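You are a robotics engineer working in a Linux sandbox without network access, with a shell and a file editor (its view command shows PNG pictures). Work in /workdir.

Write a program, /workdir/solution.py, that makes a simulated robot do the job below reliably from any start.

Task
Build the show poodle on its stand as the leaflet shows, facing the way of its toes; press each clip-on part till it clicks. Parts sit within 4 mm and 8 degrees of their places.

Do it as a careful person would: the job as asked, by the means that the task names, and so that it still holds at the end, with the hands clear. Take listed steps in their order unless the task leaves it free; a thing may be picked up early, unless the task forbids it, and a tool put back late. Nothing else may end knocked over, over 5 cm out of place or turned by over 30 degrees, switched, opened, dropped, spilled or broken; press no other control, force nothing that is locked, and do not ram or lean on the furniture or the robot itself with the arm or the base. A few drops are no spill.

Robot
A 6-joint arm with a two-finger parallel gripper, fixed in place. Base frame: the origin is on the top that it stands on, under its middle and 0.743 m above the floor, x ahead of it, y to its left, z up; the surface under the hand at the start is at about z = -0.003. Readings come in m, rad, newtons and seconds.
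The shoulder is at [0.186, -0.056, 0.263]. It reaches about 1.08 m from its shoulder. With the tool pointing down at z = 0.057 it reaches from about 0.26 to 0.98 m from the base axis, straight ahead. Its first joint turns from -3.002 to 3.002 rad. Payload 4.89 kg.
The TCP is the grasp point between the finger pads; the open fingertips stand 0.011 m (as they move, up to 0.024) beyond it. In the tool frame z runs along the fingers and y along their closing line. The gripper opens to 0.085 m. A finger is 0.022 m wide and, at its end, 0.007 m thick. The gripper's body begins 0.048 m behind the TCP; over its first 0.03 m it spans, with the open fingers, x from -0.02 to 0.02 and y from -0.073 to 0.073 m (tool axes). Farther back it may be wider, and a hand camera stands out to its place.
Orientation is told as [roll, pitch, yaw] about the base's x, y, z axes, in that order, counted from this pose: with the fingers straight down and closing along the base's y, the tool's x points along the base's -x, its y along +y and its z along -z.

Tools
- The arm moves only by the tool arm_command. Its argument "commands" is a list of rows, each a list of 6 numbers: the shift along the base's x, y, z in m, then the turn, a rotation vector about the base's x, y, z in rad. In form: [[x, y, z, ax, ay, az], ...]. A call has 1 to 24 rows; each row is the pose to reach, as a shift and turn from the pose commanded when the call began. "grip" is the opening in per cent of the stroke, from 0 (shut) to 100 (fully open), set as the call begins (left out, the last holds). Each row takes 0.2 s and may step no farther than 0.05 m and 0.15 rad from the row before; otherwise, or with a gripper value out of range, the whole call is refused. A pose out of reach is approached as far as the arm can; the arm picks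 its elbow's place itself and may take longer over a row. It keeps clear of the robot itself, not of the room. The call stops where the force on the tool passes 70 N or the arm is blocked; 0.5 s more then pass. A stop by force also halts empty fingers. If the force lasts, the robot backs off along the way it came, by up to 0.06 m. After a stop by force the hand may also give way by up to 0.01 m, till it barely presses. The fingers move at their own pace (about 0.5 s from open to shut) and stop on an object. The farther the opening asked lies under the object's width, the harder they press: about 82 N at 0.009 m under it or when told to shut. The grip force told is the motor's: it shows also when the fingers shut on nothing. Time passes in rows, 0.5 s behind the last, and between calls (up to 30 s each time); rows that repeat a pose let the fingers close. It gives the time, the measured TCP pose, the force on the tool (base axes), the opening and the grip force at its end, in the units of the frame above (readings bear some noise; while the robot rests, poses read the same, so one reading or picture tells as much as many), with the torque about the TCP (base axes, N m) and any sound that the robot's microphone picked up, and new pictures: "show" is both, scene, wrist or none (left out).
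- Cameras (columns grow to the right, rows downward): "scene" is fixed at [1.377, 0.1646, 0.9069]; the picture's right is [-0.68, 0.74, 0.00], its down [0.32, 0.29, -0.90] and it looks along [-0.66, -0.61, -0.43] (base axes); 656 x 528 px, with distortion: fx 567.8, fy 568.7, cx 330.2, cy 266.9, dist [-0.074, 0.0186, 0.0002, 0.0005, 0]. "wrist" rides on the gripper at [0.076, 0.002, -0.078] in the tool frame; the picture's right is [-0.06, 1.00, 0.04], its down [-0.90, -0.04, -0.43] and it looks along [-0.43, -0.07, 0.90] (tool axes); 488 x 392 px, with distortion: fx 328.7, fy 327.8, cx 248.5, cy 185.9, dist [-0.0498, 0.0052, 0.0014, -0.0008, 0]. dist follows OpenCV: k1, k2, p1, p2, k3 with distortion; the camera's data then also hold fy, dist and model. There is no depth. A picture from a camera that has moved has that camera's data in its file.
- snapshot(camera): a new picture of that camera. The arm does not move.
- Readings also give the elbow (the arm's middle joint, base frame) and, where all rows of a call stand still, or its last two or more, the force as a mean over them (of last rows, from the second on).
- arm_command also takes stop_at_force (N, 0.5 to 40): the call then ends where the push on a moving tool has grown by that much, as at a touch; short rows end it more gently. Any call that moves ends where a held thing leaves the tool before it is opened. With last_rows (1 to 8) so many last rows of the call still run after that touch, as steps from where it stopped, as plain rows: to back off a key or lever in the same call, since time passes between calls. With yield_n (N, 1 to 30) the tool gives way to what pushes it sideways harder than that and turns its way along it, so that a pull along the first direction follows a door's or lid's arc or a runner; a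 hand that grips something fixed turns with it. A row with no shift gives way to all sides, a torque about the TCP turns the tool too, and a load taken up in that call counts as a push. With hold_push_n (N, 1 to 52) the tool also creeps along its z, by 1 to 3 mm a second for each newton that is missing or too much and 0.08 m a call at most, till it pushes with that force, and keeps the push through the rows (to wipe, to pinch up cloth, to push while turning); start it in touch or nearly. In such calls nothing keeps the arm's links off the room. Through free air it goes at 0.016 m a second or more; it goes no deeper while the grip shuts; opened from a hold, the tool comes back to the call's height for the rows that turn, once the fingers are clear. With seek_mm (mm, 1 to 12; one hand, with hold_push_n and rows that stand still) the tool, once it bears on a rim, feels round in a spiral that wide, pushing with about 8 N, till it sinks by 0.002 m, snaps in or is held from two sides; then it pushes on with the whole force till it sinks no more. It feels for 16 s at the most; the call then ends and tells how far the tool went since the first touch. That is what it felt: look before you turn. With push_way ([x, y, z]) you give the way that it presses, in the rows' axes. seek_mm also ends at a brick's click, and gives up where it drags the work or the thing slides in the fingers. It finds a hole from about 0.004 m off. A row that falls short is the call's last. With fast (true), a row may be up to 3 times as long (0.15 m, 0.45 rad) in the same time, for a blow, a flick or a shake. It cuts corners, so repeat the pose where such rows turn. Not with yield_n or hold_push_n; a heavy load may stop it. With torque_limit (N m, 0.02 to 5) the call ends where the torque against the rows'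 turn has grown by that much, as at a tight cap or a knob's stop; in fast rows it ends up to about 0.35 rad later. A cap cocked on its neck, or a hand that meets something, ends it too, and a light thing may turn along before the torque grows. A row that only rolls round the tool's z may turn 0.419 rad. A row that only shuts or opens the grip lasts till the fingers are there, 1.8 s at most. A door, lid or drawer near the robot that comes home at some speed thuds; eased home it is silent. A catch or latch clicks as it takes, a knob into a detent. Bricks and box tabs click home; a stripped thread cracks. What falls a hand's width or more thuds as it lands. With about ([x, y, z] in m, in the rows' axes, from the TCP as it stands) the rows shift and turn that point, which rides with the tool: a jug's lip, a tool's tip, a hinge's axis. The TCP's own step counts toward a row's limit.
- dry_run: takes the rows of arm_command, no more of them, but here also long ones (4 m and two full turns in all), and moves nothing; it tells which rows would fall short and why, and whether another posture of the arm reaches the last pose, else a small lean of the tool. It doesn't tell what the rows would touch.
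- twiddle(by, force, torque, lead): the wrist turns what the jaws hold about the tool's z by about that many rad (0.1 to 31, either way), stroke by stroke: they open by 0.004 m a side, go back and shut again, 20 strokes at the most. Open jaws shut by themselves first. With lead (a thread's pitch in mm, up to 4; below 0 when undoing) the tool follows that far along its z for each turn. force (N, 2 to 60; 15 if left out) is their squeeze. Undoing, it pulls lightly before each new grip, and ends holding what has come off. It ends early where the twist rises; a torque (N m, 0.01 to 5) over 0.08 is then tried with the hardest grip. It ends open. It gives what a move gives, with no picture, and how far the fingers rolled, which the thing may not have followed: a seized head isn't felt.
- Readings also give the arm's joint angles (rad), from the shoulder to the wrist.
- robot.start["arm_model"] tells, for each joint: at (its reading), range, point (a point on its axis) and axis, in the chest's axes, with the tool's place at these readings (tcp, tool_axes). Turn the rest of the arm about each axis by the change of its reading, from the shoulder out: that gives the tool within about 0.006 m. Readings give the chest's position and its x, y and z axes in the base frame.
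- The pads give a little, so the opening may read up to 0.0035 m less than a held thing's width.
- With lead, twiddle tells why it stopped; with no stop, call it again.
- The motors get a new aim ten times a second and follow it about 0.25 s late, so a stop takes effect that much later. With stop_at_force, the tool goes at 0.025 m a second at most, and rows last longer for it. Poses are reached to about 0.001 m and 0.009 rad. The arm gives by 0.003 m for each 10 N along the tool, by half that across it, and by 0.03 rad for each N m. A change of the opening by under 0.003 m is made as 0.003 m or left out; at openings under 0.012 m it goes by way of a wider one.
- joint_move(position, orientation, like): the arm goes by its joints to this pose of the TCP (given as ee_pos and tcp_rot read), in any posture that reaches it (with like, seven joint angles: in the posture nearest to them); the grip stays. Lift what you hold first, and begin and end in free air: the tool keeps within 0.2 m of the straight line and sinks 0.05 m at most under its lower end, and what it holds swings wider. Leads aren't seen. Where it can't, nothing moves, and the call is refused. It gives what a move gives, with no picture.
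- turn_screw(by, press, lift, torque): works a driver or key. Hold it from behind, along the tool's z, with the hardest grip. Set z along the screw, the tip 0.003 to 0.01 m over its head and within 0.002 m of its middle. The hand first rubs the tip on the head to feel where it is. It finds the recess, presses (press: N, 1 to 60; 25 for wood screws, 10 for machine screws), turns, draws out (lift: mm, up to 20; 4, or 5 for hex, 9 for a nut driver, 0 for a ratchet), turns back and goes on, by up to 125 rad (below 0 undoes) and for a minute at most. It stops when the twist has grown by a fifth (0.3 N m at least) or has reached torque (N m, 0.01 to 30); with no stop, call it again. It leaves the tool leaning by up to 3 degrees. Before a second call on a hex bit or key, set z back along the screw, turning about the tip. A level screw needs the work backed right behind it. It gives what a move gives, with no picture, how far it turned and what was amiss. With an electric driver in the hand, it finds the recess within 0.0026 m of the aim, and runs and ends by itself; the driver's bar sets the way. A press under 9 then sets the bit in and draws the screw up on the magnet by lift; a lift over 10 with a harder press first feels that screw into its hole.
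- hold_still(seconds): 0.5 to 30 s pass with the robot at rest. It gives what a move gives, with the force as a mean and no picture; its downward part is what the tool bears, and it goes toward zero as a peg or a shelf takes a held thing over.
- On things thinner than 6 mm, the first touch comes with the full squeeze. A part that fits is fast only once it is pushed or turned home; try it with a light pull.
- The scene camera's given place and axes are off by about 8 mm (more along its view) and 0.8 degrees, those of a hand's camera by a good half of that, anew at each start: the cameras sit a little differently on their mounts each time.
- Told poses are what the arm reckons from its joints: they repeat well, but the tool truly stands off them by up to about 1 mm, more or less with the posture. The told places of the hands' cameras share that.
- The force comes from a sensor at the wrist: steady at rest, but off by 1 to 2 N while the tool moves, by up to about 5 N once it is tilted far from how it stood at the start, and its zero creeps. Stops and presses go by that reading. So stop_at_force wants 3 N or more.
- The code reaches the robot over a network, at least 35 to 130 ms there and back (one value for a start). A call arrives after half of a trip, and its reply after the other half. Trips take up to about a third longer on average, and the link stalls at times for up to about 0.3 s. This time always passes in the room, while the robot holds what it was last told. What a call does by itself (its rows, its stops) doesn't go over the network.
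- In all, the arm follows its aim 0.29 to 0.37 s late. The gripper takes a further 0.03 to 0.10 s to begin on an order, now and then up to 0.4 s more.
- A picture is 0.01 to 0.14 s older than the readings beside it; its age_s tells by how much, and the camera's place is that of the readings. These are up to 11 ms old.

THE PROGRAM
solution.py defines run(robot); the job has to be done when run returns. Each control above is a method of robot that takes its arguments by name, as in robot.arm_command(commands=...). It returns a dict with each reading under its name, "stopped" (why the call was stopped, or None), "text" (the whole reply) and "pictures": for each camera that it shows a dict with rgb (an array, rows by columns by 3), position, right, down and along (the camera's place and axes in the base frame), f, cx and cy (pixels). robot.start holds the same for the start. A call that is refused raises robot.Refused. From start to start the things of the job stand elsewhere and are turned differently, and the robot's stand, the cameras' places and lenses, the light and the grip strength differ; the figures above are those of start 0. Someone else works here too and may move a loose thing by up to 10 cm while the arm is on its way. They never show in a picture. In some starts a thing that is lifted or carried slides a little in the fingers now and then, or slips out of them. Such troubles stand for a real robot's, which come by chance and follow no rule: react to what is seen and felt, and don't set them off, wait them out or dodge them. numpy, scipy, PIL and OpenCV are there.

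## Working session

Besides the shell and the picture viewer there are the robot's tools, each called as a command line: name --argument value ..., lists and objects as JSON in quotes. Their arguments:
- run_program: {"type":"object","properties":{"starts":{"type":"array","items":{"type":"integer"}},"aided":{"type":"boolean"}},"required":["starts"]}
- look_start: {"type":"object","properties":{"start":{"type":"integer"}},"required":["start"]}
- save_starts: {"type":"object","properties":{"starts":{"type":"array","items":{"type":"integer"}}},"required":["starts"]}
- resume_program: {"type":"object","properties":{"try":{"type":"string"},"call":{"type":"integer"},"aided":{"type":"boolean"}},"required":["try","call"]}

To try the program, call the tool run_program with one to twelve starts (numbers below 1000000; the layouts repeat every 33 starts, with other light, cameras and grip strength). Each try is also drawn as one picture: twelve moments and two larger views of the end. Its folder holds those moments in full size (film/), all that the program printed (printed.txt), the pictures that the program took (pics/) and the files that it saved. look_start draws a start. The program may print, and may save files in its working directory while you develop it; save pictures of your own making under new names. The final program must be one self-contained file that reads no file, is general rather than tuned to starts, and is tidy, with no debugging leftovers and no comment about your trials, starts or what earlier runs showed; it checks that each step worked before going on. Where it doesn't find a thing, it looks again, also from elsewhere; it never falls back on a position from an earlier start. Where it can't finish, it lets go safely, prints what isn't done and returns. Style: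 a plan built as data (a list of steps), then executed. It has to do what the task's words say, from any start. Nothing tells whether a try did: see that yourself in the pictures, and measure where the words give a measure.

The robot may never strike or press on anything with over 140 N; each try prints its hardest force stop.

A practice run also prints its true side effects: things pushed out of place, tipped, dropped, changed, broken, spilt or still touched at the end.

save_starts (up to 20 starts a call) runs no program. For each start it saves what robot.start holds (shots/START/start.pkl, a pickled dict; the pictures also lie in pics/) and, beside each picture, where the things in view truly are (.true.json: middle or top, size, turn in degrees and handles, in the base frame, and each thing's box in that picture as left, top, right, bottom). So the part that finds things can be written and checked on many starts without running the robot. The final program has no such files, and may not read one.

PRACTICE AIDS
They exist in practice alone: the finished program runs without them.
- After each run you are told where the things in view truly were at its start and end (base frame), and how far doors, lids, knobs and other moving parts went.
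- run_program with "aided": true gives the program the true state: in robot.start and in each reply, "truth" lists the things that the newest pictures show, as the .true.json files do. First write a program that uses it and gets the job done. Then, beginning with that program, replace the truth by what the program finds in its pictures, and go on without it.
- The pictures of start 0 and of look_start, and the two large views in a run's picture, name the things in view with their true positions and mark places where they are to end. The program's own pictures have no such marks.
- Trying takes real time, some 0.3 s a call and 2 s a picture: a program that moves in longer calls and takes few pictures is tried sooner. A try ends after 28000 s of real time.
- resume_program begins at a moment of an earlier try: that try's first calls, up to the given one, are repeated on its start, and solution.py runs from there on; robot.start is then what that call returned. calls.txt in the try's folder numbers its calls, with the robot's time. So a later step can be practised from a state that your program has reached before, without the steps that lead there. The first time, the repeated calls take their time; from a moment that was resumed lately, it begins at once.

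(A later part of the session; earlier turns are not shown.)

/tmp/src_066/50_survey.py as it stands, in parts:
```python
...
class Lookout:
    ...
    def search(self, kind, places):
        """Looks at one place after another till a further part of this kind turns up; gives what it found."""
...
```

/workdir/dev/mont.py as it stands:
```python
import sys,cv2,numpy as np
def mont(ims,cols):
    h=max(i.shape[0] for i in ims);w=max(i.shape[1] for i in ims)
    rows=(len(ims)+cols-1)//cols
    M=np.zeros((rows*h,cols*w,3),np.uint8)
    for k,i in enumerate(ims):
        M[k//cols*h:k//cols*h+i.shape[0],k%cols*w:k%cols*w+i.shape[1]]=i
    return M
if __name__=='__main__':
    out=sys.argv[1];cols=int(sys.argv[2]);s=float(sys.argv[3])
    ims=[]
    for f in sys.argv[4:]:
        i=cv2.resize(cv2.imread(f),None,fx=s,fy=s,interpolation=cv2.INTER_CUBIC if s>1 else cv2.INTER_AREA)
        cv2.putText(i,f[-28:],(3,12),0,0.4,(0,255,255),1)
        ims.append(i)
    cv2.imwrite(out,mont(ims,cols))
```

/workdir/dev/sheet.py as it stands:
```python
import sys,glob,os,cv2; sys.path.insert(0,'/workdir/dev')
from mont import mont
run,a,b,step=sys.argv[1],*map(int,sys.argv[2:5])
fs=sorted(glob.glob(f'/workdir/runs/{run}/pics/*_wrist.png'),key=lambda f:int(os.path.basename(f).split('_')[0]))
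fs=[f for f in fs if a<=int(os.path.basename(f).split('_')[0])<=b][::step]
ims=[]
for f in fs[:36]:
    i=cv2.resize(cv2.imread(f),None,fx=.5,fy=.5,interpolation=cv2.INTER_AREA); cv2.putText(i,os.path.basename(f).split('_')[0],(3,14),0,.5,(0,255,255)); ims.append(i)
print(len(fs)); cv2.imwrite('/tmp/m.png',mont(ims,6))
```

View /tmp/m.png

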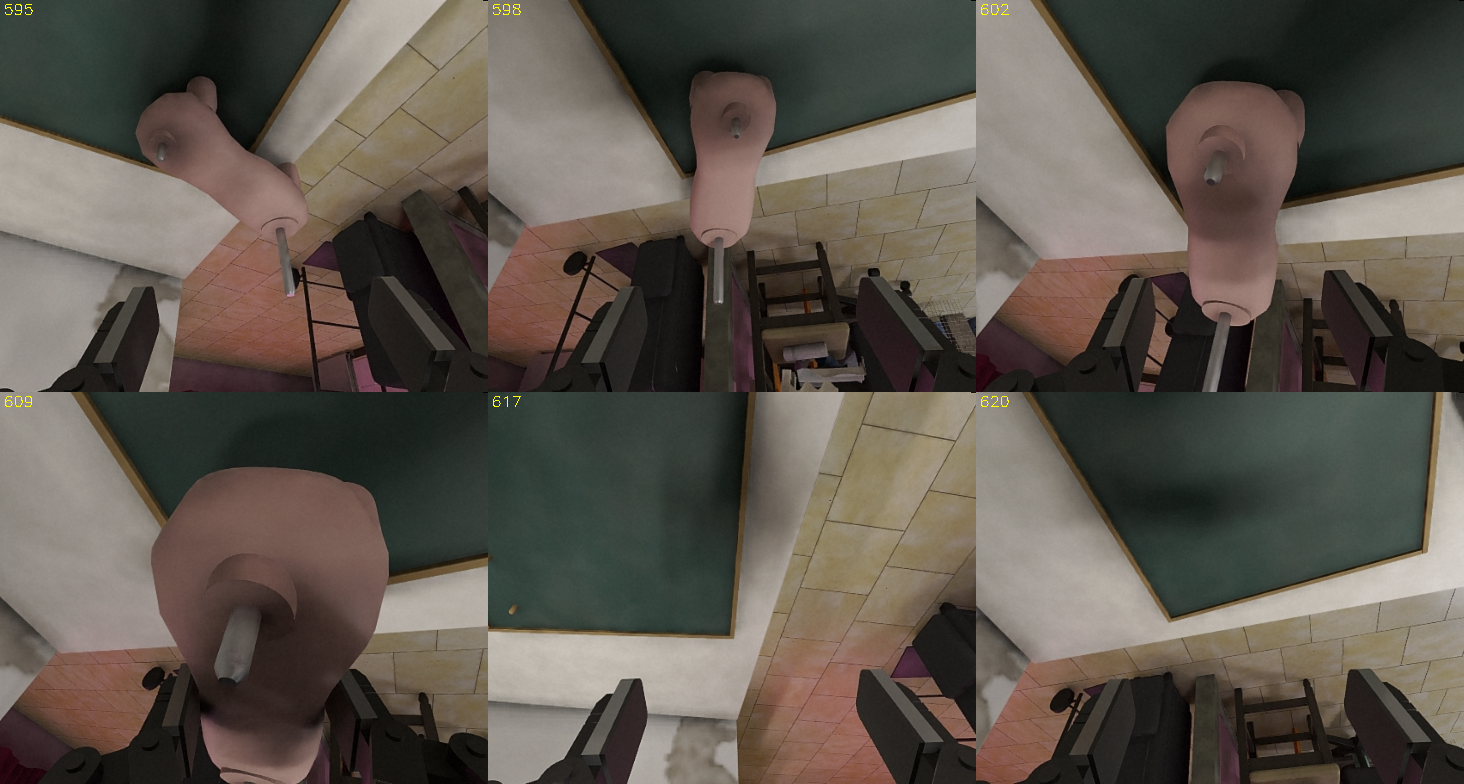

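```bash
cd /workdir; python3 dev/sheet.py 066_start3066 140 400 2; for f in runs/0[3-6]*/trace.txt; do grep -H -B1 "slipped out" $f | cut -c1-200 | sed 's/runs.//;s/.trace.txt//' ; done | head -80; ls runs/0[3-6]*/trace.txt | wc -l
```

```text
32
031_start26-  #511 t800 3 [  0.   0. -70.]  -> [ 585.5 -563.3   85.8] F [1.9, 1.8, 3.8] gap 11.2/0 {'stopped': 'stopped in row 3: the held thing left the tool; the commanded pose is now
031_start26: TROUBLE the foreleg slipped out of the fingers
--
031_start26-  #1002 t1598 21 [  50.7 -395.5  254.8]  -> [582.   37.  303.9] F [-0.3, 0.6, 0.6] gap 33.3/0 {'stopped': 'stopped in row 8: the held thing left the tool; the commanded pose
031_start26: TROUBLE the topknot slipped out of the fingers
031_start27-  #188 t299 19 [-271.4   18.4   56.4]  -> [754.6 -63.  132. ] F [0.1, -0.9, 1.2] gap 23.5/0 {'stopped': 'stopped in row 13: the held thing left the tool; the commanded pose 
031_start27: TROUBLE the ankle cuff slipped out of the fingers
031_start3-  #343 t553 21 [ 4.9  8.3 76.9]  -> [ 638.  -453.7  123.3] F [0.6, -1.2, 0.2] gap 23.2/0 {'stopped': 'stopped in row 7: the held thing left the tool; the commanded pose is no
031_start3: TROUBLE the hind leg slipped out of the fingers
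--
031_start3-  #468 t750 15 [156.9 304.2 -19.4]  -> [ 551.9 -653.5  142.5] F [-1.0, 0.5, -0.9] gap 11.3/0 {'stopped': 'stopped in row 6: the held thing left the tool; the commanded pose i
031_start3: TROUBLE the foreleg slipped out of the fingers
--
031_start3-  #881 t1416 21 [ 8.7  9.8 -0. ]  -> [ 401.3 -173.9   96.1] F [-0.3, 0.0, -1.8] gap 13.6/0 {'stopped': 'stopped in row 14: the held thing left the tool; the commanded pose is
031_start3: TROUBLE the ear slipped out of the fingers
037_start1052-  #289 t476 3 [ 0. -0. 20.]  -> [576.8 452.   70.3] F [2.2, 0.4, -1.8] gap 22.6/0 {'stopped': 'stopped in row 3: the held thing left the tool; the commanded pose is now th
037_start1052: TROUBLE the hind leg slipped out of the fingers
--
037_start1052-  #480 t816 10 [206.2   6.1  54. ]  -> [317.8 573.8 155.9] F [0.1, -0.1, 0.2] gap 10.4/0 {'stopped': 'stopped in row 8: the held thing left the tool; the commanded pose is
037_start1052: TROUBLE the foreleg slipped out of the fingers
--
037_start1052-  #934 t1560 5 [   0.     0.  -122.6]  -> [164.6 548.4  50.1] F [-0.9, -1.2, 0.1] gap 13.3/0 {'stopped': 'stopped in row 5: the held thing left the tool; the commanded pos
037_start1052: TROUBLE the ear slipped out of the fingers
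051_start3020-  #671 t1062 21 [   8.1 -198.7  210.4]  -> [ 419.8 -324.5  287.6] F [0.1, 0.7, -0.2] gap 33.1/0 {'stopped': 'stopped in row 13: the held thing left the tool; the commanded
051_start3020: TROUBLE the head slipped out of the fingers
--
051_start3020-  #842 t1365 21 [ 50.1  43.  -29.6]  -> [ 352.4 -329.7   86.8] F [-0.7, 0.3, 4.5] gap 10.8/0 {'stopped': 'stopped in row 6: the held thing left the tool; the commanded pos
051_start3020: TROUBLE the ear slipped out of the fingers
--
051_start3020-  #1059 t1746 4 [ 0.  0. 16.]  -> [ 388.5 -240.6   47.4] F [-0.2, 1.4, -1.7] gap 1.1/0 {'stopped': 'stopped in row 4: the held thing left the tool; the commanded pose is n
051_start3020: TROUBLE the tail slipped out of the fingers
051_start3023-  #545 t870 18 [243.8 141.6 -18.4]  -> [ 302.8 -610.5  205.2] F [0.9, 0.1, -0.1] gap 65.3/0 {'stopped': 'stopped in row 9: the held thing left the tool; the commanded pose
051_start3023: TROUBLE the foreleg slipped out of the fingers
054_start3027-  #660 t1071 21 [ 134.  -359.   194.9]  -> [636.3  72.5 261.3] F [0.5, 1.4, -0.8] gap 44.5/0 {'stopped': 'stopped in row 13: the held thing left the tool; the commanded po
054_start3027: TROUBLE the mane ring slipped out of the fingers
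054_start3029-  #565 t961 21 [ 179.6 -290.5  215.4]  -> [ 548.7 -227.5  310.8] F [0.2, 1.3, -1.2] gap 11.2/0 {'stopped': 'stopped in row 14: the held thing left the tool; the commanded 
054_start3029: TROUBLE the neck slipped out of the fingers
054_start3030-  #190 t343 16 [-241.3  -26.1   56.7]  -> [876.9 -23.7 126.8] F [0.4, 0.1, 0.4] gap 24.4/0 {'stopped': 'stopped in row 3: the held thing left the tool; the commanded pose 
054_start3030: TROUBLE the ankle cuff slipped out of the fingers
--
054_start3030-  #289 t526 13 [-190.7  192.3   56.4]  -> [790.9 -77.5 161.6] F [0.2, -0.7, -0.2] gap 24.0/0 {'stopped': 'stopped in row 5: the held thing left the tool; the commanded pos
054_start3030: TROUBLE the hind leg slipped out of the fingers
054_start3034-  #497 t928 21 [-145.2  -30.8  129.6]  -> [ 678.1 -298.3  221.2] F [0.4, -0.4, 0.4] gap 8.4/0 {'stopped': 'stopped in row 7: the held thing left the tool; the commanded po
054_start3034: TROUBLE the foreleg slipped out of the fingers
054_start3058-  #517 t854 21 [-171.4  219.8  100.2]  -> [ 527.6 -562.1  190.7] F [0.9, 0.5, -1.3] gap 37.2/0 {'stopped': 'stopped in row 13: the held thing left the tool; the commanded 
054_start3058: TROUBLE the body slipped out of the fingers
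055_start3058-  #1057 t1859 21 [15.6  7.8 70. ]  -> [ 512.5 -185.5  122.6] F [1.3, 0.1, -0.9] gap 0.0/65 {'stopped': 'stopped in row 4: the held thing left the tool; the commanded pose 
055_start3058: TROUBLE the tail slipped out of the fingers
--
055_start3058-  #1161 t2054 21 [ -49.5 -393.   187.8]  -> [ 520.  -282.4  306.8] F [1.4, 0.7, -1.6] gap 0.0/57 {'stopped': 'stopped in row 14: the held thing left the tool; the commande
055_start3058: TROUBLE the tail slipped out of the fingers
057_start3037-  #429 t775 11 [192.4  28.4 -10.5]  -> [ 326.4 -672.9   83.9] F [-0.1, 0.1, 1.5] gap 59.1/0 {'stopped': 'stopped in row 4: the held thing left the tool; the commanded pose
057_start3037: TROUBLE the foreleg slipped out of the fingers
--
057_start3037-  #792 t1421 15 [-105.7 -219.3  196.1]  -> [ 428.8 -310.2  216.3] F [0.1, 0.6, 0.0] gap 32.4/0 {'stopped': 'stopped in row 5: the held thing left the tool; the commanded p
057_start3037: TROUBLE the head slipped out of the fingers
057_start3040-  #316 t566 7 [  0.1   0.9 -20.5] {'stop_at_force': 5} -> [ 675.1 -383.5   60.4] F [0.8, 0.7, 1.5] gap 22.8/0 {'stopped': 'stopped in row 7: the held thing left the tool; 
057_start3040: TROUBLE the hind leg slipped out of the fingers
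--
057_start3040-  #415 t741 21 [299.6 287.   93.1]  -> [ 681.2 -387.8  152.9] F [1.4, 0.4, 1.6] gap 11.2/0 {'stopped': 'stopped in row 21: the held thing left the tool; the commanded pose
057_start3040: TROUBLE the foreleg slipped out of the fingers
057_start3041-  #708 t1224 21 [-183.4  235.3  126.9]  -> [ 464.  -422.3  213.2] F [0.1, -0.6, -0.6] gap 42.3/0 {'stopped': 'stopped in row 21: the held thing left the tool; the commande
057_start3041: TROUBLE the body slipped out of the fingers
057_start3043-  #774 t1264 16 [ -69.3 -188.2  216.9]  -> [ 512.1 -339.8  289.6] F [-0.3, -0.1, -0.1] gap 36.7/0 {'stopped': 'stopped in row 11: the held thing left the tool; the command
057_start3043: TROUBLE the head slipped out of the fingers
--
057_start3043-  #1137 t1903 21 [ -6.8 321.7 220.9]  -> [ 603.7 -751.5  283.6] F [-1.4, -0.7, 0.1] gap 17.9/0 {'stopped': 'stopped in row 11: the held thing left the tool; the commanded 
057_start3043: TROUBLE the pompom slipped out of the fingers
057_start3047-  #273 t496 21 [ -4.2 -27.9  48.8]  -> [ 286.6 -627.2  127.6] F [0.4, 0.5, -1.2] gap 22.1/0 {'stopped': 'stopped in row 4: the held thing left the tool; the commanded pose
057_start3047: TROUBLE the hind leg slipped out of the fingers
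060_start3050-  #897 t1807 3 [-0. -0. 20.]  -> [ 219.8 -885.6   60.4] F [0.3, -0.1, 0.4] gap 12.0/0 {'stopped': 'stopped in row 3: the held thing left the tool; the commanded pose is no
060_start3050: TROUBLE the foreleg slipped out of the fingers
--
060_start3050-  #924 t1857 4 [ 0.  0. 16.]  -> [ 267.9 -891.5   41.2] F [0.6, -0.2, 1.0] gap 22.4/0 
060_start3050: TROUBLE the foreleg slipped out of the fingers
--
060_start3050-  #1393 t2727 13 [   4.6   -2.  -215.2]  -> [ 585.6 -361.3   52.5] F [0.9, -1.7, -2.1] gap 10.8/0 {'stopped': 'stopped in row 13: the held thing left the tool; the command
060_start3050: TROUBLE the ear slipped out of the fingers
--
060_start3050-  #1466 t2858 17 [ -32.1 -274.2  260.1]  -> [ 527.3 -514.   330.4] F [3.9, 0.6, 3.1] gap 34.4/2 {'stopped': 'stopped in row 17: the held thing left the tool; the commanded
72
```

View /tmp/m.png

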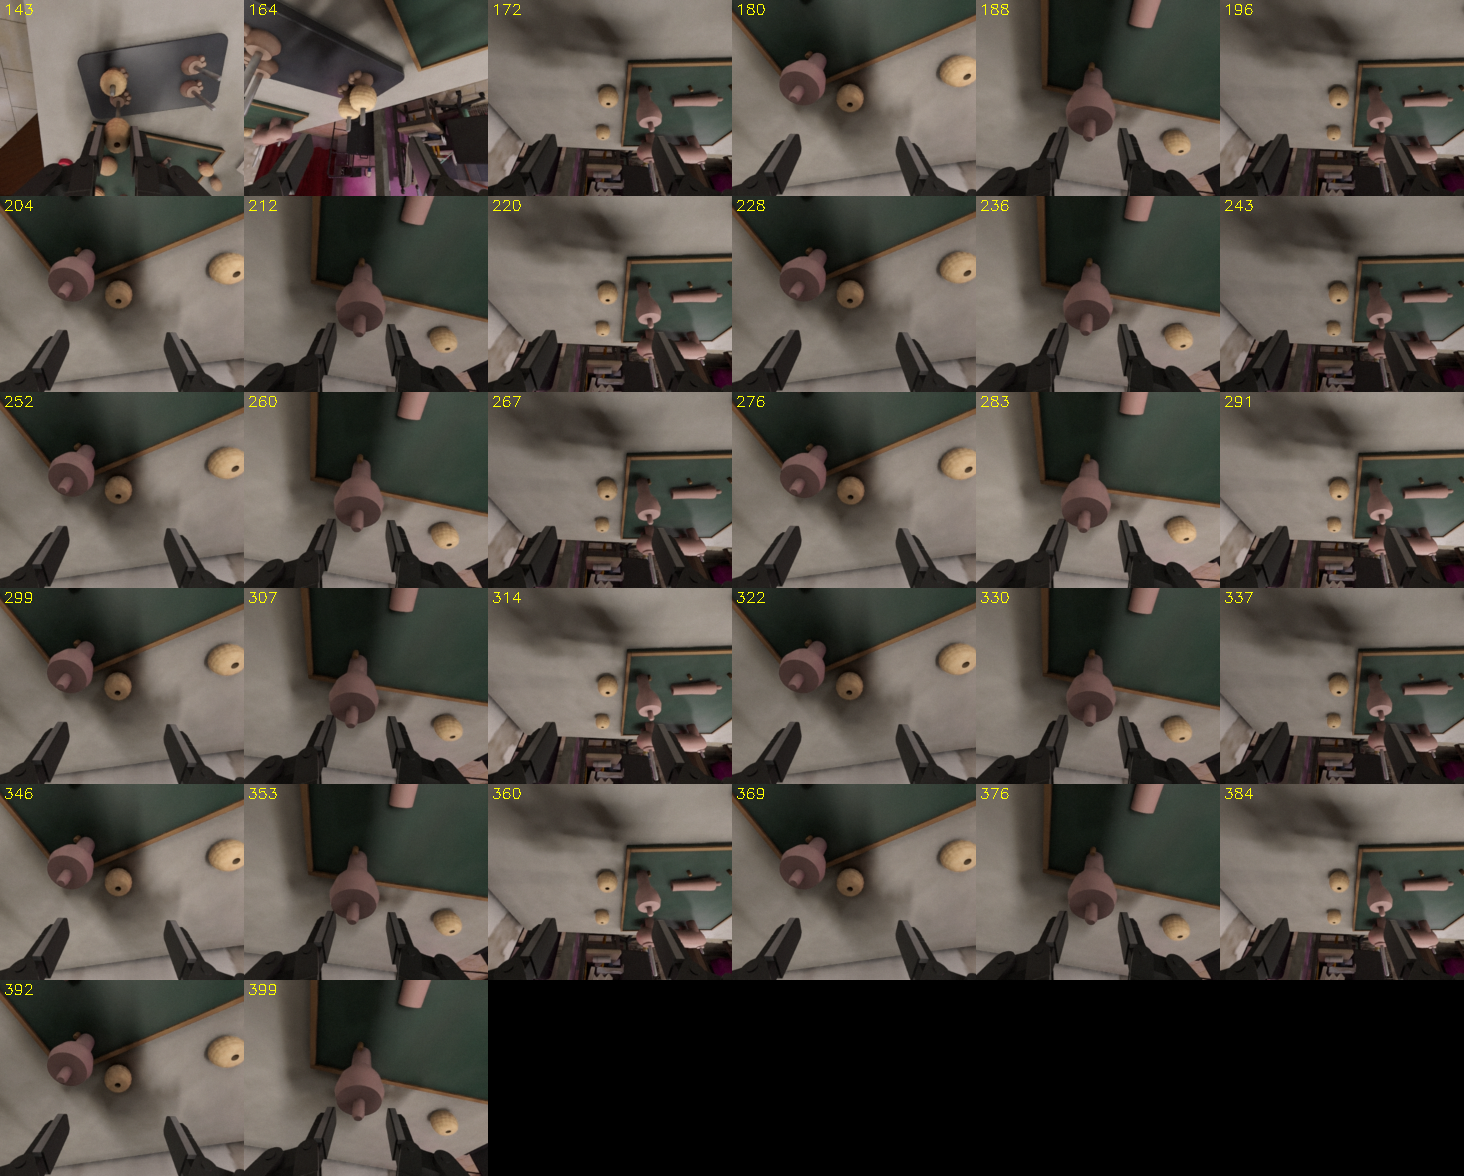

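```bash
cd /workdir; cat src/20_vision.py; grep -n "agreement(" src/*.py | cut -c1-170 | grep -v "50_survey\|60_build"
```

```text
# ------------------------------------------------------------------------- pictures, outlines

class Camera:
    """What is learnt about a camera: how it truly sits against its told place, and its white."""

    def __init__(self):
        self.correction = Pose()
        self.white = np.ones(3)


class View:
    """An undistorted picture with its camera's place; `screens` are things that block the sight."""

    def __init__(self, picture, camera):
        self.camera, self.screens = camera, []
        axes = np.array([picture["right"], picture["down"], picture["along"]], float).T
        self.told = Pose(picture["position"], Rotation.from_matrix(axes).as_matrix())
        self.focal = np.array([picture["f"], picture.get("fy", picture["f"])], float)
        self.middle = np.array([picture["cx"], picture["cy"]], float)
        matrix = np.array([[self.focal[0], 0, self.middle[0]], [0, self.focal[1], self.middle[1]], [0, 0, 1]])
        raw = np.ascontiguousarray(picture["rgb"])
        self.size = np.array(raw.shape[1::-1])
        maps = cv2.initUndistortRectifyMap(matrix, np.array(picture.get("dist", np.zeros(5)), float), None, matrix,
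                                           raw.shape[1::-1], cv2.CV_32FC1)
        self.rgb = cv2.remap(raw.astype(np.float32), *maps, cv2.INTER_CUBIC, borderMode=cv2.BORDER_REPLICATE).clip(0)
        self.clear = np.ones(raw.shape[:2], np.uint8)
        self.develop()

    def develop(self):
        """Splits the picture into brightness, warmth and yellow-against-pink."""
        red, green, blue = np.moveaxis(self.rgb / self.camera.white, 2, 0)
        planes = np.dstack([(red + green + blue) / 3, red - (green + blue) / 2, green - 0.3 * red - 0.7 * blue])
        self.planes = cv2.GaussianBlur(planes.astype(np.float32), (0, 0), 0.6)
        self.warmth = self.planes[..., 1] / (self.planes[..., 0] + 10)

    @property
    def pose(self):
        return self.told @ self.camera.correction

    def project(self, points):
        local = self.pose.inverse()(points)
        return local[..., :2] / np.maximum(local[..., 2:], 0.005) * self.focal + self.middle

    def rays(self, pixels):
        flat = (np.asarray(pixels, float) - self.middle) / self.focal
        return unit(np.concatenate([flat, np.ones_like(flat[..., :1])], -1) @ self.pose.R.T)

    def uncovered(self, things, margin=0):
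        """1 where none of the things covers the picture."""
        mask = np.ones(self.rgb.shape[:2], np.uint8)
        for thing in things:
            for patch in patches(thing, self):
                cv2.fillConvexPoly(mask, patch.corners.round().astype(np.int32), 0)
        return cv2.erode(mask, None, iterations=margin)

    def add_screen(self, thing):
        self.screens.append(thing)
        self.clear = self.clear & self.uncovered([thing])

    def sees(self, pixels):
        return self.holds(pixels) & (sample(self.clear, pixels) > 0)

    def holds(self, pixels, margin=4):
        return np.all((pixels >= margin) & (pixels < self.size - margin), -1)


def sample(image, pixels):
    """The image's values at these places, which may have any array shape."""
    flat = np.asarray(pixels, np.float32).reshape(-1, 2)
    rows = len(flat) // 1024 + 1
    padded = np.zeros((rows * 1024, 2), np.float32)
    padded[:len(flat)] = flat.clip(-1e4, 1e4)
    values = cv2.remap(image, padded.reshape(rows, 1024, 2), None, cv2.INTER_LINEAR, borderMode=cv2.BORDER_REPLICATE)
    return values.reshape(rows * 1024, -1)[:len(flat)].reshape(np.shape(pixels)[:-1] + image.shape[2:])


class Patch:
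    """The convex patch that one piece of a thing covers in a view."""

    def __init__(self, thing, piece, view):
        self.thing, self.piece = thing, piece
        self.eye = thing.local(view.pose.p)
        pixels = view.project(thing.world(piece.points))
        order = cv2.convexHull(pixels.astype(np.float32), returnPoints=False).ravel()
        self.corners, self.points = pixels[order], piece.points[order]
        self.sides = np.roll(self.corners, -1, 0) - self.corners
        self.normals = unit(self.sides[:, ::-1] * [1, -1])
        self.low, self.high = self.corners.min(0), self.corners.max(0)

    def distance(self, pixels):
        return (pixels @ self.normals.T - (self.normals * self.corners).sum(1)).max(-1)

    def border(self, spacing):
        """Evenly spaced points of the border, in the thing's frame, and their outward normals."""
        ends = np.cumsum(length(self.sides))
        count = int(np.clip(ends[-1] / spacing, 6, 240))
        along = (np.arange(count) + 0.5) * ends[-1] / count
        side = np.searchsorted(ends, along)
        rest = ((ends[side] - along) / np.maximum(length(self.sides)[side], 1e-9))[:, None]
        return rest * self.points[side] + (1 - rest) * np.roll(self.points, -1, 0)[side], self.normals[side]

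    def stands_before(self, points):
        planes = self.piece.planes
        front = planes[planes[:, :3] @ self.eye + planes[:, 3] > 0]
        return (self.thing.local(points) @ front[:, :3].T + front[:, 3]).max(-1, initial=-1) < -0.3 * MM


def patches(thing, view):
    return [Patch(thing, piece, view) for piece in thing.pieces if piece.facing is None]


def outline(thing, view, others=(), spacing=2.5):
    """The thing's edges that this view can show: points in its frame, normals and colours."""
    eye = thing.local(view.pose.p)
    own = patches(thing, view)
    mouths = [Patch(thing, piece, view) for piece in thing.pieces
              if piece.facing is not None and piece.facing @ unit(eye - piece.centre) > 0.4]
    shown = [patch for patch in own + mouths if patch.piece.colour != "steel"]
    borders = [patch.border(spacing) for patch in shown]
    points, normals = (np.vstack(column) for column in zip(*borders))
    source = np.repeat(np.arange(len(shown)), [len(border[0]) for border in borders])
    colours = np.array([patch.piece.colour for patch in shown])[source]
    world = thing.world(points)
    pixels = view.project(world)
    beside = pixels + normals
    keep = view.holds(pixels) & ((world - view.pose.p) @ view.pose.R[:, 2] > 0.03)
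    near = [other for other in others if other is not thing and other.overlaps(thing, view.pose.p)]
    for patch in own + [patch for other in near + view.screens for patch in patches(other, view)]:
        margin = 0.0 if patch.thing is thing else 2.0
        tested = keep & np.all((beside > patch.low - margin) & (beside < patch.high + margin), 1)
        if patch in shown:
            tested &= source != shown.index(patch)
        tested[tested] = patch.distance(beside[tested]) < margin
        if tested.any():
            keep[tested] = (colours[tested] != patch.piece.colour) & ~patch.stands_before(world[tested])
    return points[keep], normals[keep], colours[keep]


Edges = namedtuple("Edges", "points normals pixels weights offsets")


def find_edges(thing, view, reach, others=()):
    """Looks for the picture's edge within `reach` pixels across each point of the outline."""
    points, normals, colours = outline(thing, view, others)
    pixels = view.project(thing.world(points))
    steps = np.arange(-np.ceil(reach) - 2, np.ceil(reach) + 2.1, 0.5)
    across = pixels[:, None] + steps[:, None] * normals[:, None]
    along = normals[:, None, ::-1] * [1, -1]
    profile = sum(sample(view.planes, across + k * along) for k in (-1, 0, 1)) / 3
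    level = ndimage.gaussian_filter1d(profile[..., 0], 4, axis=1, mode="nearest") + 25
    fall = -2 * ndimage.gaussian_filter1d(profile, 1.4, axis=1, order=1, mode="nearest")
    light, warm, yellow = np.moveaxis(fall, 2, 0)
    kind = colours[:, None]
    warm = np.where(kind == "post", -warm, warm)
    coloured = np.sqrt(np.maximum(warm, -0.4 * warm) ** 2 + (0.6 * yellow) ** 2 + (0.14 * light) ** 2)
    strength = np.select([kind == "bore", kind == "plate"], [-0.2 * light - 0.2 * warm, -0.2 * light], coloured).clip(0)
    peak = np.zeros(strength.shape, bool)
    peak[:, 1:-1] = (strength[:, 1:-1] > strength[:, :-2]) & (strength[:, 1:-1] >= strength[:, 2:])
    contrast = strength / level
    merit = peak * (np.abs(steps) <= reach) * contrast / (contrast + 0.06) * np.exp(-0.7 * (steps / reach) ** 2)
    rows, best = np.arange(len(points)), merit.argmax(1).clip(1, len(steps) - 2)
    before, at, after = (strength[rows, best + k] for k in (-1, 0, 1))
    offsets = steps[best] + (0.25 * (before - after) / np.minimum(before - 2 * at + after, -1e-6)).clip(-0.5, 0.5)
    weights = np.clip((contrast[rows, best] - 0.008) / 0.022, 0, 1) * (merit[rows, best] > 0)
    return Edges(points, normals, pixels + offsets[:, None] * normals, weights, offsets)


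def agreement(thing, views, others=()):
    """The share of the thing's outline that lies on edges of the pictures."""
    found = [find_edges(thing, view, 2.5, others) for view in views]
    hits = sum((edges.weights * np.exp(-(edges.offsets / 1.6) ** 4)).sum() for edges in found)
    return hits / max(sum(len(edges.weights) for edges in found), 12)


def adjust(things, views, stiffness, others=(), reaches=(6, 4, 2.5, 2), calibrate=False):
    """Moves the things till their outlines lie on the pictures' edges.

    `stiffness` holds rows that tie each thing's shift and turn to where it was (1 / spread).
    With `calibrate` the things' common size and the camera's mounting are fitted as well.
    """
    camera = views[0].camera
    count = 6 * len(things)
    origins = [(thing.centre, thing.pose.R) for thing in things]
    for reach in reaches:
        found = [(k, view, find_edges(thing, view, reach, [*things, *others]))
                 for k, thing in enumerate(things) for view in views if thing.shows_in(view)]
        for _ in range(3):
            normal, pull = np.zeros((count + 7, count + 7)), np.zeros(count + 7)
            for k, view, edges in found:
                columns = np.r_[6 * k:6 * k + 6, count:count + 7]
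                slopes, errors = edge_errors(things[k], view, edges)
                weights = edges.weights / (1 + (errors / (0.3 * reach)) ** 2)
                normal[np.ix_(columns, columns)] += slopes.T @ (weights[:, None] * slopes)
                pull[columns] -= slopes.T @ (weights * errors)
            for k, (thing, (centre, R)) in enumerate(zip(things, origins)):
                own = slice(6 * k, 6 * k + 6)
                normal[own, own] += stiffness.T @ stiffness
                pull[own] -= stiffness.T @ stiffness @ np.r_[thing.centre - centre, rotvec_of(thing.pose.R @ R.T)]
            shared = np.r_[10, [200] * 3, [100] * 3] ** 2.0
            normal[count:, count:] += np.diag(shared)
            pull[count:] -= shared * np.r_[things[0].scale - 1, camera.correction.p, rotvec_of(camera.correction.R)]
            size = count + 7 if calibrate else count
            step = np.linalg.solve(normal[:size, :size], pull[:size])
            for k, thing in enumerate(things):
                thing.nudge(step[6 * k:6 * k + 3], step[6 * k + 3:6 * k + 6], step[count] if calibrate else 0)
            if calibrate:
                camera.correction = camera.correction @ Pose(step[-6:-3], turn(step[-3:]))


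def edge_errors(thing, view, edges):
    """Pixel errors across the edges, and their slopes by the thing's pose, size and the mounting."""
    pose, world = view.pose, thing.world(edges.points)
    local = pose.inverse()(world)
    scaled = edges.normals * view.focal / local[:, 2:]
    in_camera = np.c_[scaled, -(scaled * local[:, :2]).sum(1) / local[:, 2]]
    slope, arm = in_camera @ pose.R.T, world - thing.centre
    slopes = np.c_[slope, np.cross(arm, slope), (slope * arm).sum(1) / thing.scale, -in_camera, -np.cross(local, in_camera)]
    return slopes, ((view.project(world) - edges.pixels) * edges.normals).sum(1)


def ties(shift, tilt, axes=np.eye(3)):
    """Stiffness rows for these spreads of shift (m) and turn (rad) along the columns of `axes`."""
    spreads = np.r_[np.broadcast_to(shift, 3), np.broadcast_to(tilt, 3)]
    return np.kron(np.eye(2), axes.T) / spreads[:, None]


LEVEL = ties(0.01, (1e-5, 1e-5, 0.3))


src/20_vision.py:168:def agreement(thing, views, others=()):
src/32_find.py:204:    return agreement(thing, views, others) * colour_match(thing, views, others) if views else 0.0
```

```bash
cd /workdir; python3 - <<'E'
import glob,re,numpy as np
num=lambda s:np.array([float(x) for x in re.findall(r'-?\d+\.?\d*',s)])
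for f in sorted(glob.glob('runs/0[2-6]*/trace.txt')):
    T=open(f).read().split('\n')
    for i,l in enumerate(T):
        if 'slipped out' in l:
            name=l.split('TROUBLE the ')[1].split(' slipped')[0]
            m=re.search(r'-> \[(.*?)\]',T[i-1]); 
            if not m: continue
            p=num(m[1]); found=None
            for k in T[i+1:]:
                if k.startswith('STEP'): break
                if k.startswith(' measure '+name) and 'GONE' not in k:
                    q=num(re.search(r'\[(.*?)\]',k)[1]); d=np.linalg.norm((q-p)[:2])
                    found=d if found is None else min(found,d)
            print(f.split('/')[1],name,'z',int(p[2]),'dist',None if found is None else int(found), '|', open(f.replace('trace','printed')).read().strip()[-60:] if found is None else '')
E
cat src/40_kin.py | sed -n 1,83p
```

```text
021_start25 ankle cuff z 124 dist 37 | 
021_start25 hind leg z 97 dist 128 | 
021_start3 foreleg z 142 dist 33 | 
021_start3 ear z 108 dist 9 | 
021_start4 foreleg z 110 dist 117 | 
021_start4 head z 284 dist None | d; still to be fitted: head, ear, ear, topknot, tail, pompom
029_start10 foreleg z 107 dist 34 | 
029_start10 foreleg z 232 dist 29 | 
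029_start10 body z 206 dist 71 | 
029_start11 foreleg z 72 dist 10 | 
029_start12 foreleg z 180 dist 113 | 
029_start16 tail z 79 dist 22 | 
029_start16 tail z 244 dist 45 | 
029_start22 head z 71 dist 10 | 
029_start23 foreleg z 157 dist 51 | 
029_start23 foreleg z 112 dist 29 | 
031_start26 foreleg z 85 dist 41 | 
031_start26 topknot z 303 dist 100 | 
031_start27 ankle cuff z 132 dist 72 | 
031_start3 hind leg z 123 dist 18 | 
031_start3 foreleg z 142 dist 33 | 
031_start3 ear z 96 dist 79 | 
037_start1052 hind leg z 70 dist 31 | 
037_start1052 foreleg z 155 dist 43 | 
037_start1052 ear z 50 dist 4 | 
051_start3020 head z 287 dist 36 | 
051_start3020 ear z 86 dist 61 | 
051_start3020 tail z 47 dist 8 | 
051_start3023 foreleg z 205 dist 91 | 
054_start3027 mane ring z 261 dist 19 | 
054_start3029 neck z 310 dist 75 | 
054_start3030 ankle cuff z 126 dist 9 | 
054_start3030 hind leg z 161 dist 51 | 
054_start3034 foreleg z 221 dist 30 | 
054_start3058 body z 190 dist 82 | 
055_start3058 tail z 122 dist 21 | 
055_start3058 tail z 306 dist 118 | 
057_start3037 foreleg z 83 dist 71 | 
057_start3037 head z 216 dist 11 | 
057_start3040 hind leg z 60 dist 20 | 
057_start3040 foreleg z 152 dist 38 | 
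057_start3041 body z 213 dist 94 | 
057_start3043 head z 289 dist 160 | 
057_start3043 pompom z 283 dist 135 | 
057_start3047 hind leg z 127 dist 83 | 
060_start3050 foreleg z 60 dist 62 | 
060_start3050 foreleg z 41 dist 21 | 
060_start3050 ear z 52 dist 22 | 
060_start3050 topknot z 330 dist None | topknot was found; still to be fitted: topknot, tail, pompom
065_start3017 hind leg z 235 dist 28 | 
# ----------------------------------------------------------------------------------- the arm

class Linkage:
    """The arm's geometry, in the posture with the elbow up and the wrist outward."""

    UPPER, FORE, SIDE, WRIST, TOOL = 0.425, 0.392, 0.134, 0.100, 0.242
    GIRTH = 0.153  # the wrist stays this far from the shoulder and its column

    def __init__(self, start):
        model = start["arm_model"]
        self.base = np.add(start["chest position"], model["point"][0])
        self.limits = np.delete(np.array(model["range"], float), 2, 0)
        self.limits[2, 0] = 0.19
        self.limits[4] = 0.24, np.pi - 0.24

    def joints(self, pose, margin=0.06):
        """The joint angles that give this tool pose and stay `margin` within their limits, or None."""
        x, _, z = pose.R.T
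        centre = pose.p - self.TOOL * z - self.base
        if length(centre[:2]) < self.SIDE + 0.02:
            return None
        pan = bearing(centre) - np.arcsin(self.SIDE / length(centre[:2]))
        out, side = heading(pan), heading(pan + np.pi / 2)
        pitch = np.arctan2(z @ out, z[2]) % (2 * np.pi) - np.pi / 2
        link = np.sin(pitch) * out + np.cos(pitch) * EZ
        far, high = (centre - self.WRIST * link) @ out, centre[2] - self.WRIST * link[2]
        cosine = (far ** 2 + high ** 2 - self.UPPER ** 2 - self.FORE ** 2) / (2 * self.UPPER * self.FORE)
        if abs(cosine) >= 1 or np.hypot(far, max(high, 0)) < self.GIRTH + 0.3 * margin:
            return None
        elbow = np.arccos(cosine)
        lift = np.arctan2(far, high) - np.arctan2(self.FORE * np.sin(elbow), self.UPPER + self.FORE * cosine)
        angles = np.array([pan, lift, elbow, lift + elbow + np.pi / 2 - pitch, np.arccos(np.clip(z @ side, -1, 1)),
                           np.arctan2(pose.R[:, 1] @ link, -x @ link)])
        return angles if np.minimum(angles - self.limits[:, 0], self.limits[:, 1] - angles).min() > margin else None

    def chain(self, angles):
        """The tool pose at these angles, and the links as capsules: (one end, the other end, radius)."""
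        pan, lift, elbow, bend, cant, roll = angles
        out, side = heading(pan), heading(pan + np.pi / 2)
        pitch = lift + elbow + np.pi / 2 - bend
        upper, fore, link, drop = (np.sin(a) * out + np.cos(a) * EZ for a in (lift, lift + elbow, pitch, pitch + np.pi / 2))
        knee = self.base + self.UPPER * upper
        wrist = knee + self.FORE * fore
        corner, hinge = wrist + self.SIDE * side, knee + 0.138 * side
        centre = corner + self.WRIST * link
        z = np.sin(cant) * drop + np.cos(cant) * side
        x = -np.cos(roll) * link - np.sin(roll) * np.cross(z, link)
        links = [(self.base + 0.138 * side, hinge, 0.055), (knee, wrist, 0.055),
                 (hinge - 0.025 * side, hinge + 0.025 * side, 0.077), (wrist, wrist, 0.068),
                 (wrist, corner, 0.048), (corner, centre, 0.048), (centre, centre + 0.11 * z, 0.041)]
        return Pose(centre + self.TOOL * z, np.c_[x, np.cross(z, x), z]), links

    @staticmethod
    def to_mast(angles):
        """How far the first joint may yet turn to the right before the elbow comes to the robot's mast."""
        return angles[0] - np.interp(angles[1], (0.15, 0.3, 0.45, 0.6, 0.85), (-1.98, -1.88, -1.9, -1.95, -2.12))

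    def sweep(self, first, last):
        """Tool poses from one set of joint angles to another."""
        count = int(np.ceil(max(np.abs((last - first) * [22, 20, 14, 8, 8, 7.5]).max(), 1)))
        return [self.chain(first + (last - first) * (k + 1) / count)[0] for k in range(count)]


def rows_through(start, poses, step, spin=0.14):
    """Poses from `start` through `poses`, at most `step` and `spin` apart."""
    path = []
    for pose in poses:
        count = int(np.ceil(max(length(pose.p - start.p) / step, length(rotvec_of(pose.R @ start.R.T)) / spin, 1)))
        path += [start.towards(pose, (k + 1) / count) for k in range(count)]
        start = pose
    return path


def as_commands(start, poses):
    """Rows for these poses; their turns count on past half a circle."""
    rows, before = [], np.zeros(3)
    for pose in poses:
        short = rotvec_of(pose.R @ start.R.T)
        before = min(short, short - 2 * np.pi * unit(short), key=lambda rotvec: length(rotvec - before))
        rows.append(np.r_[pose.p - start.p, before].tolist())
    return rows
```

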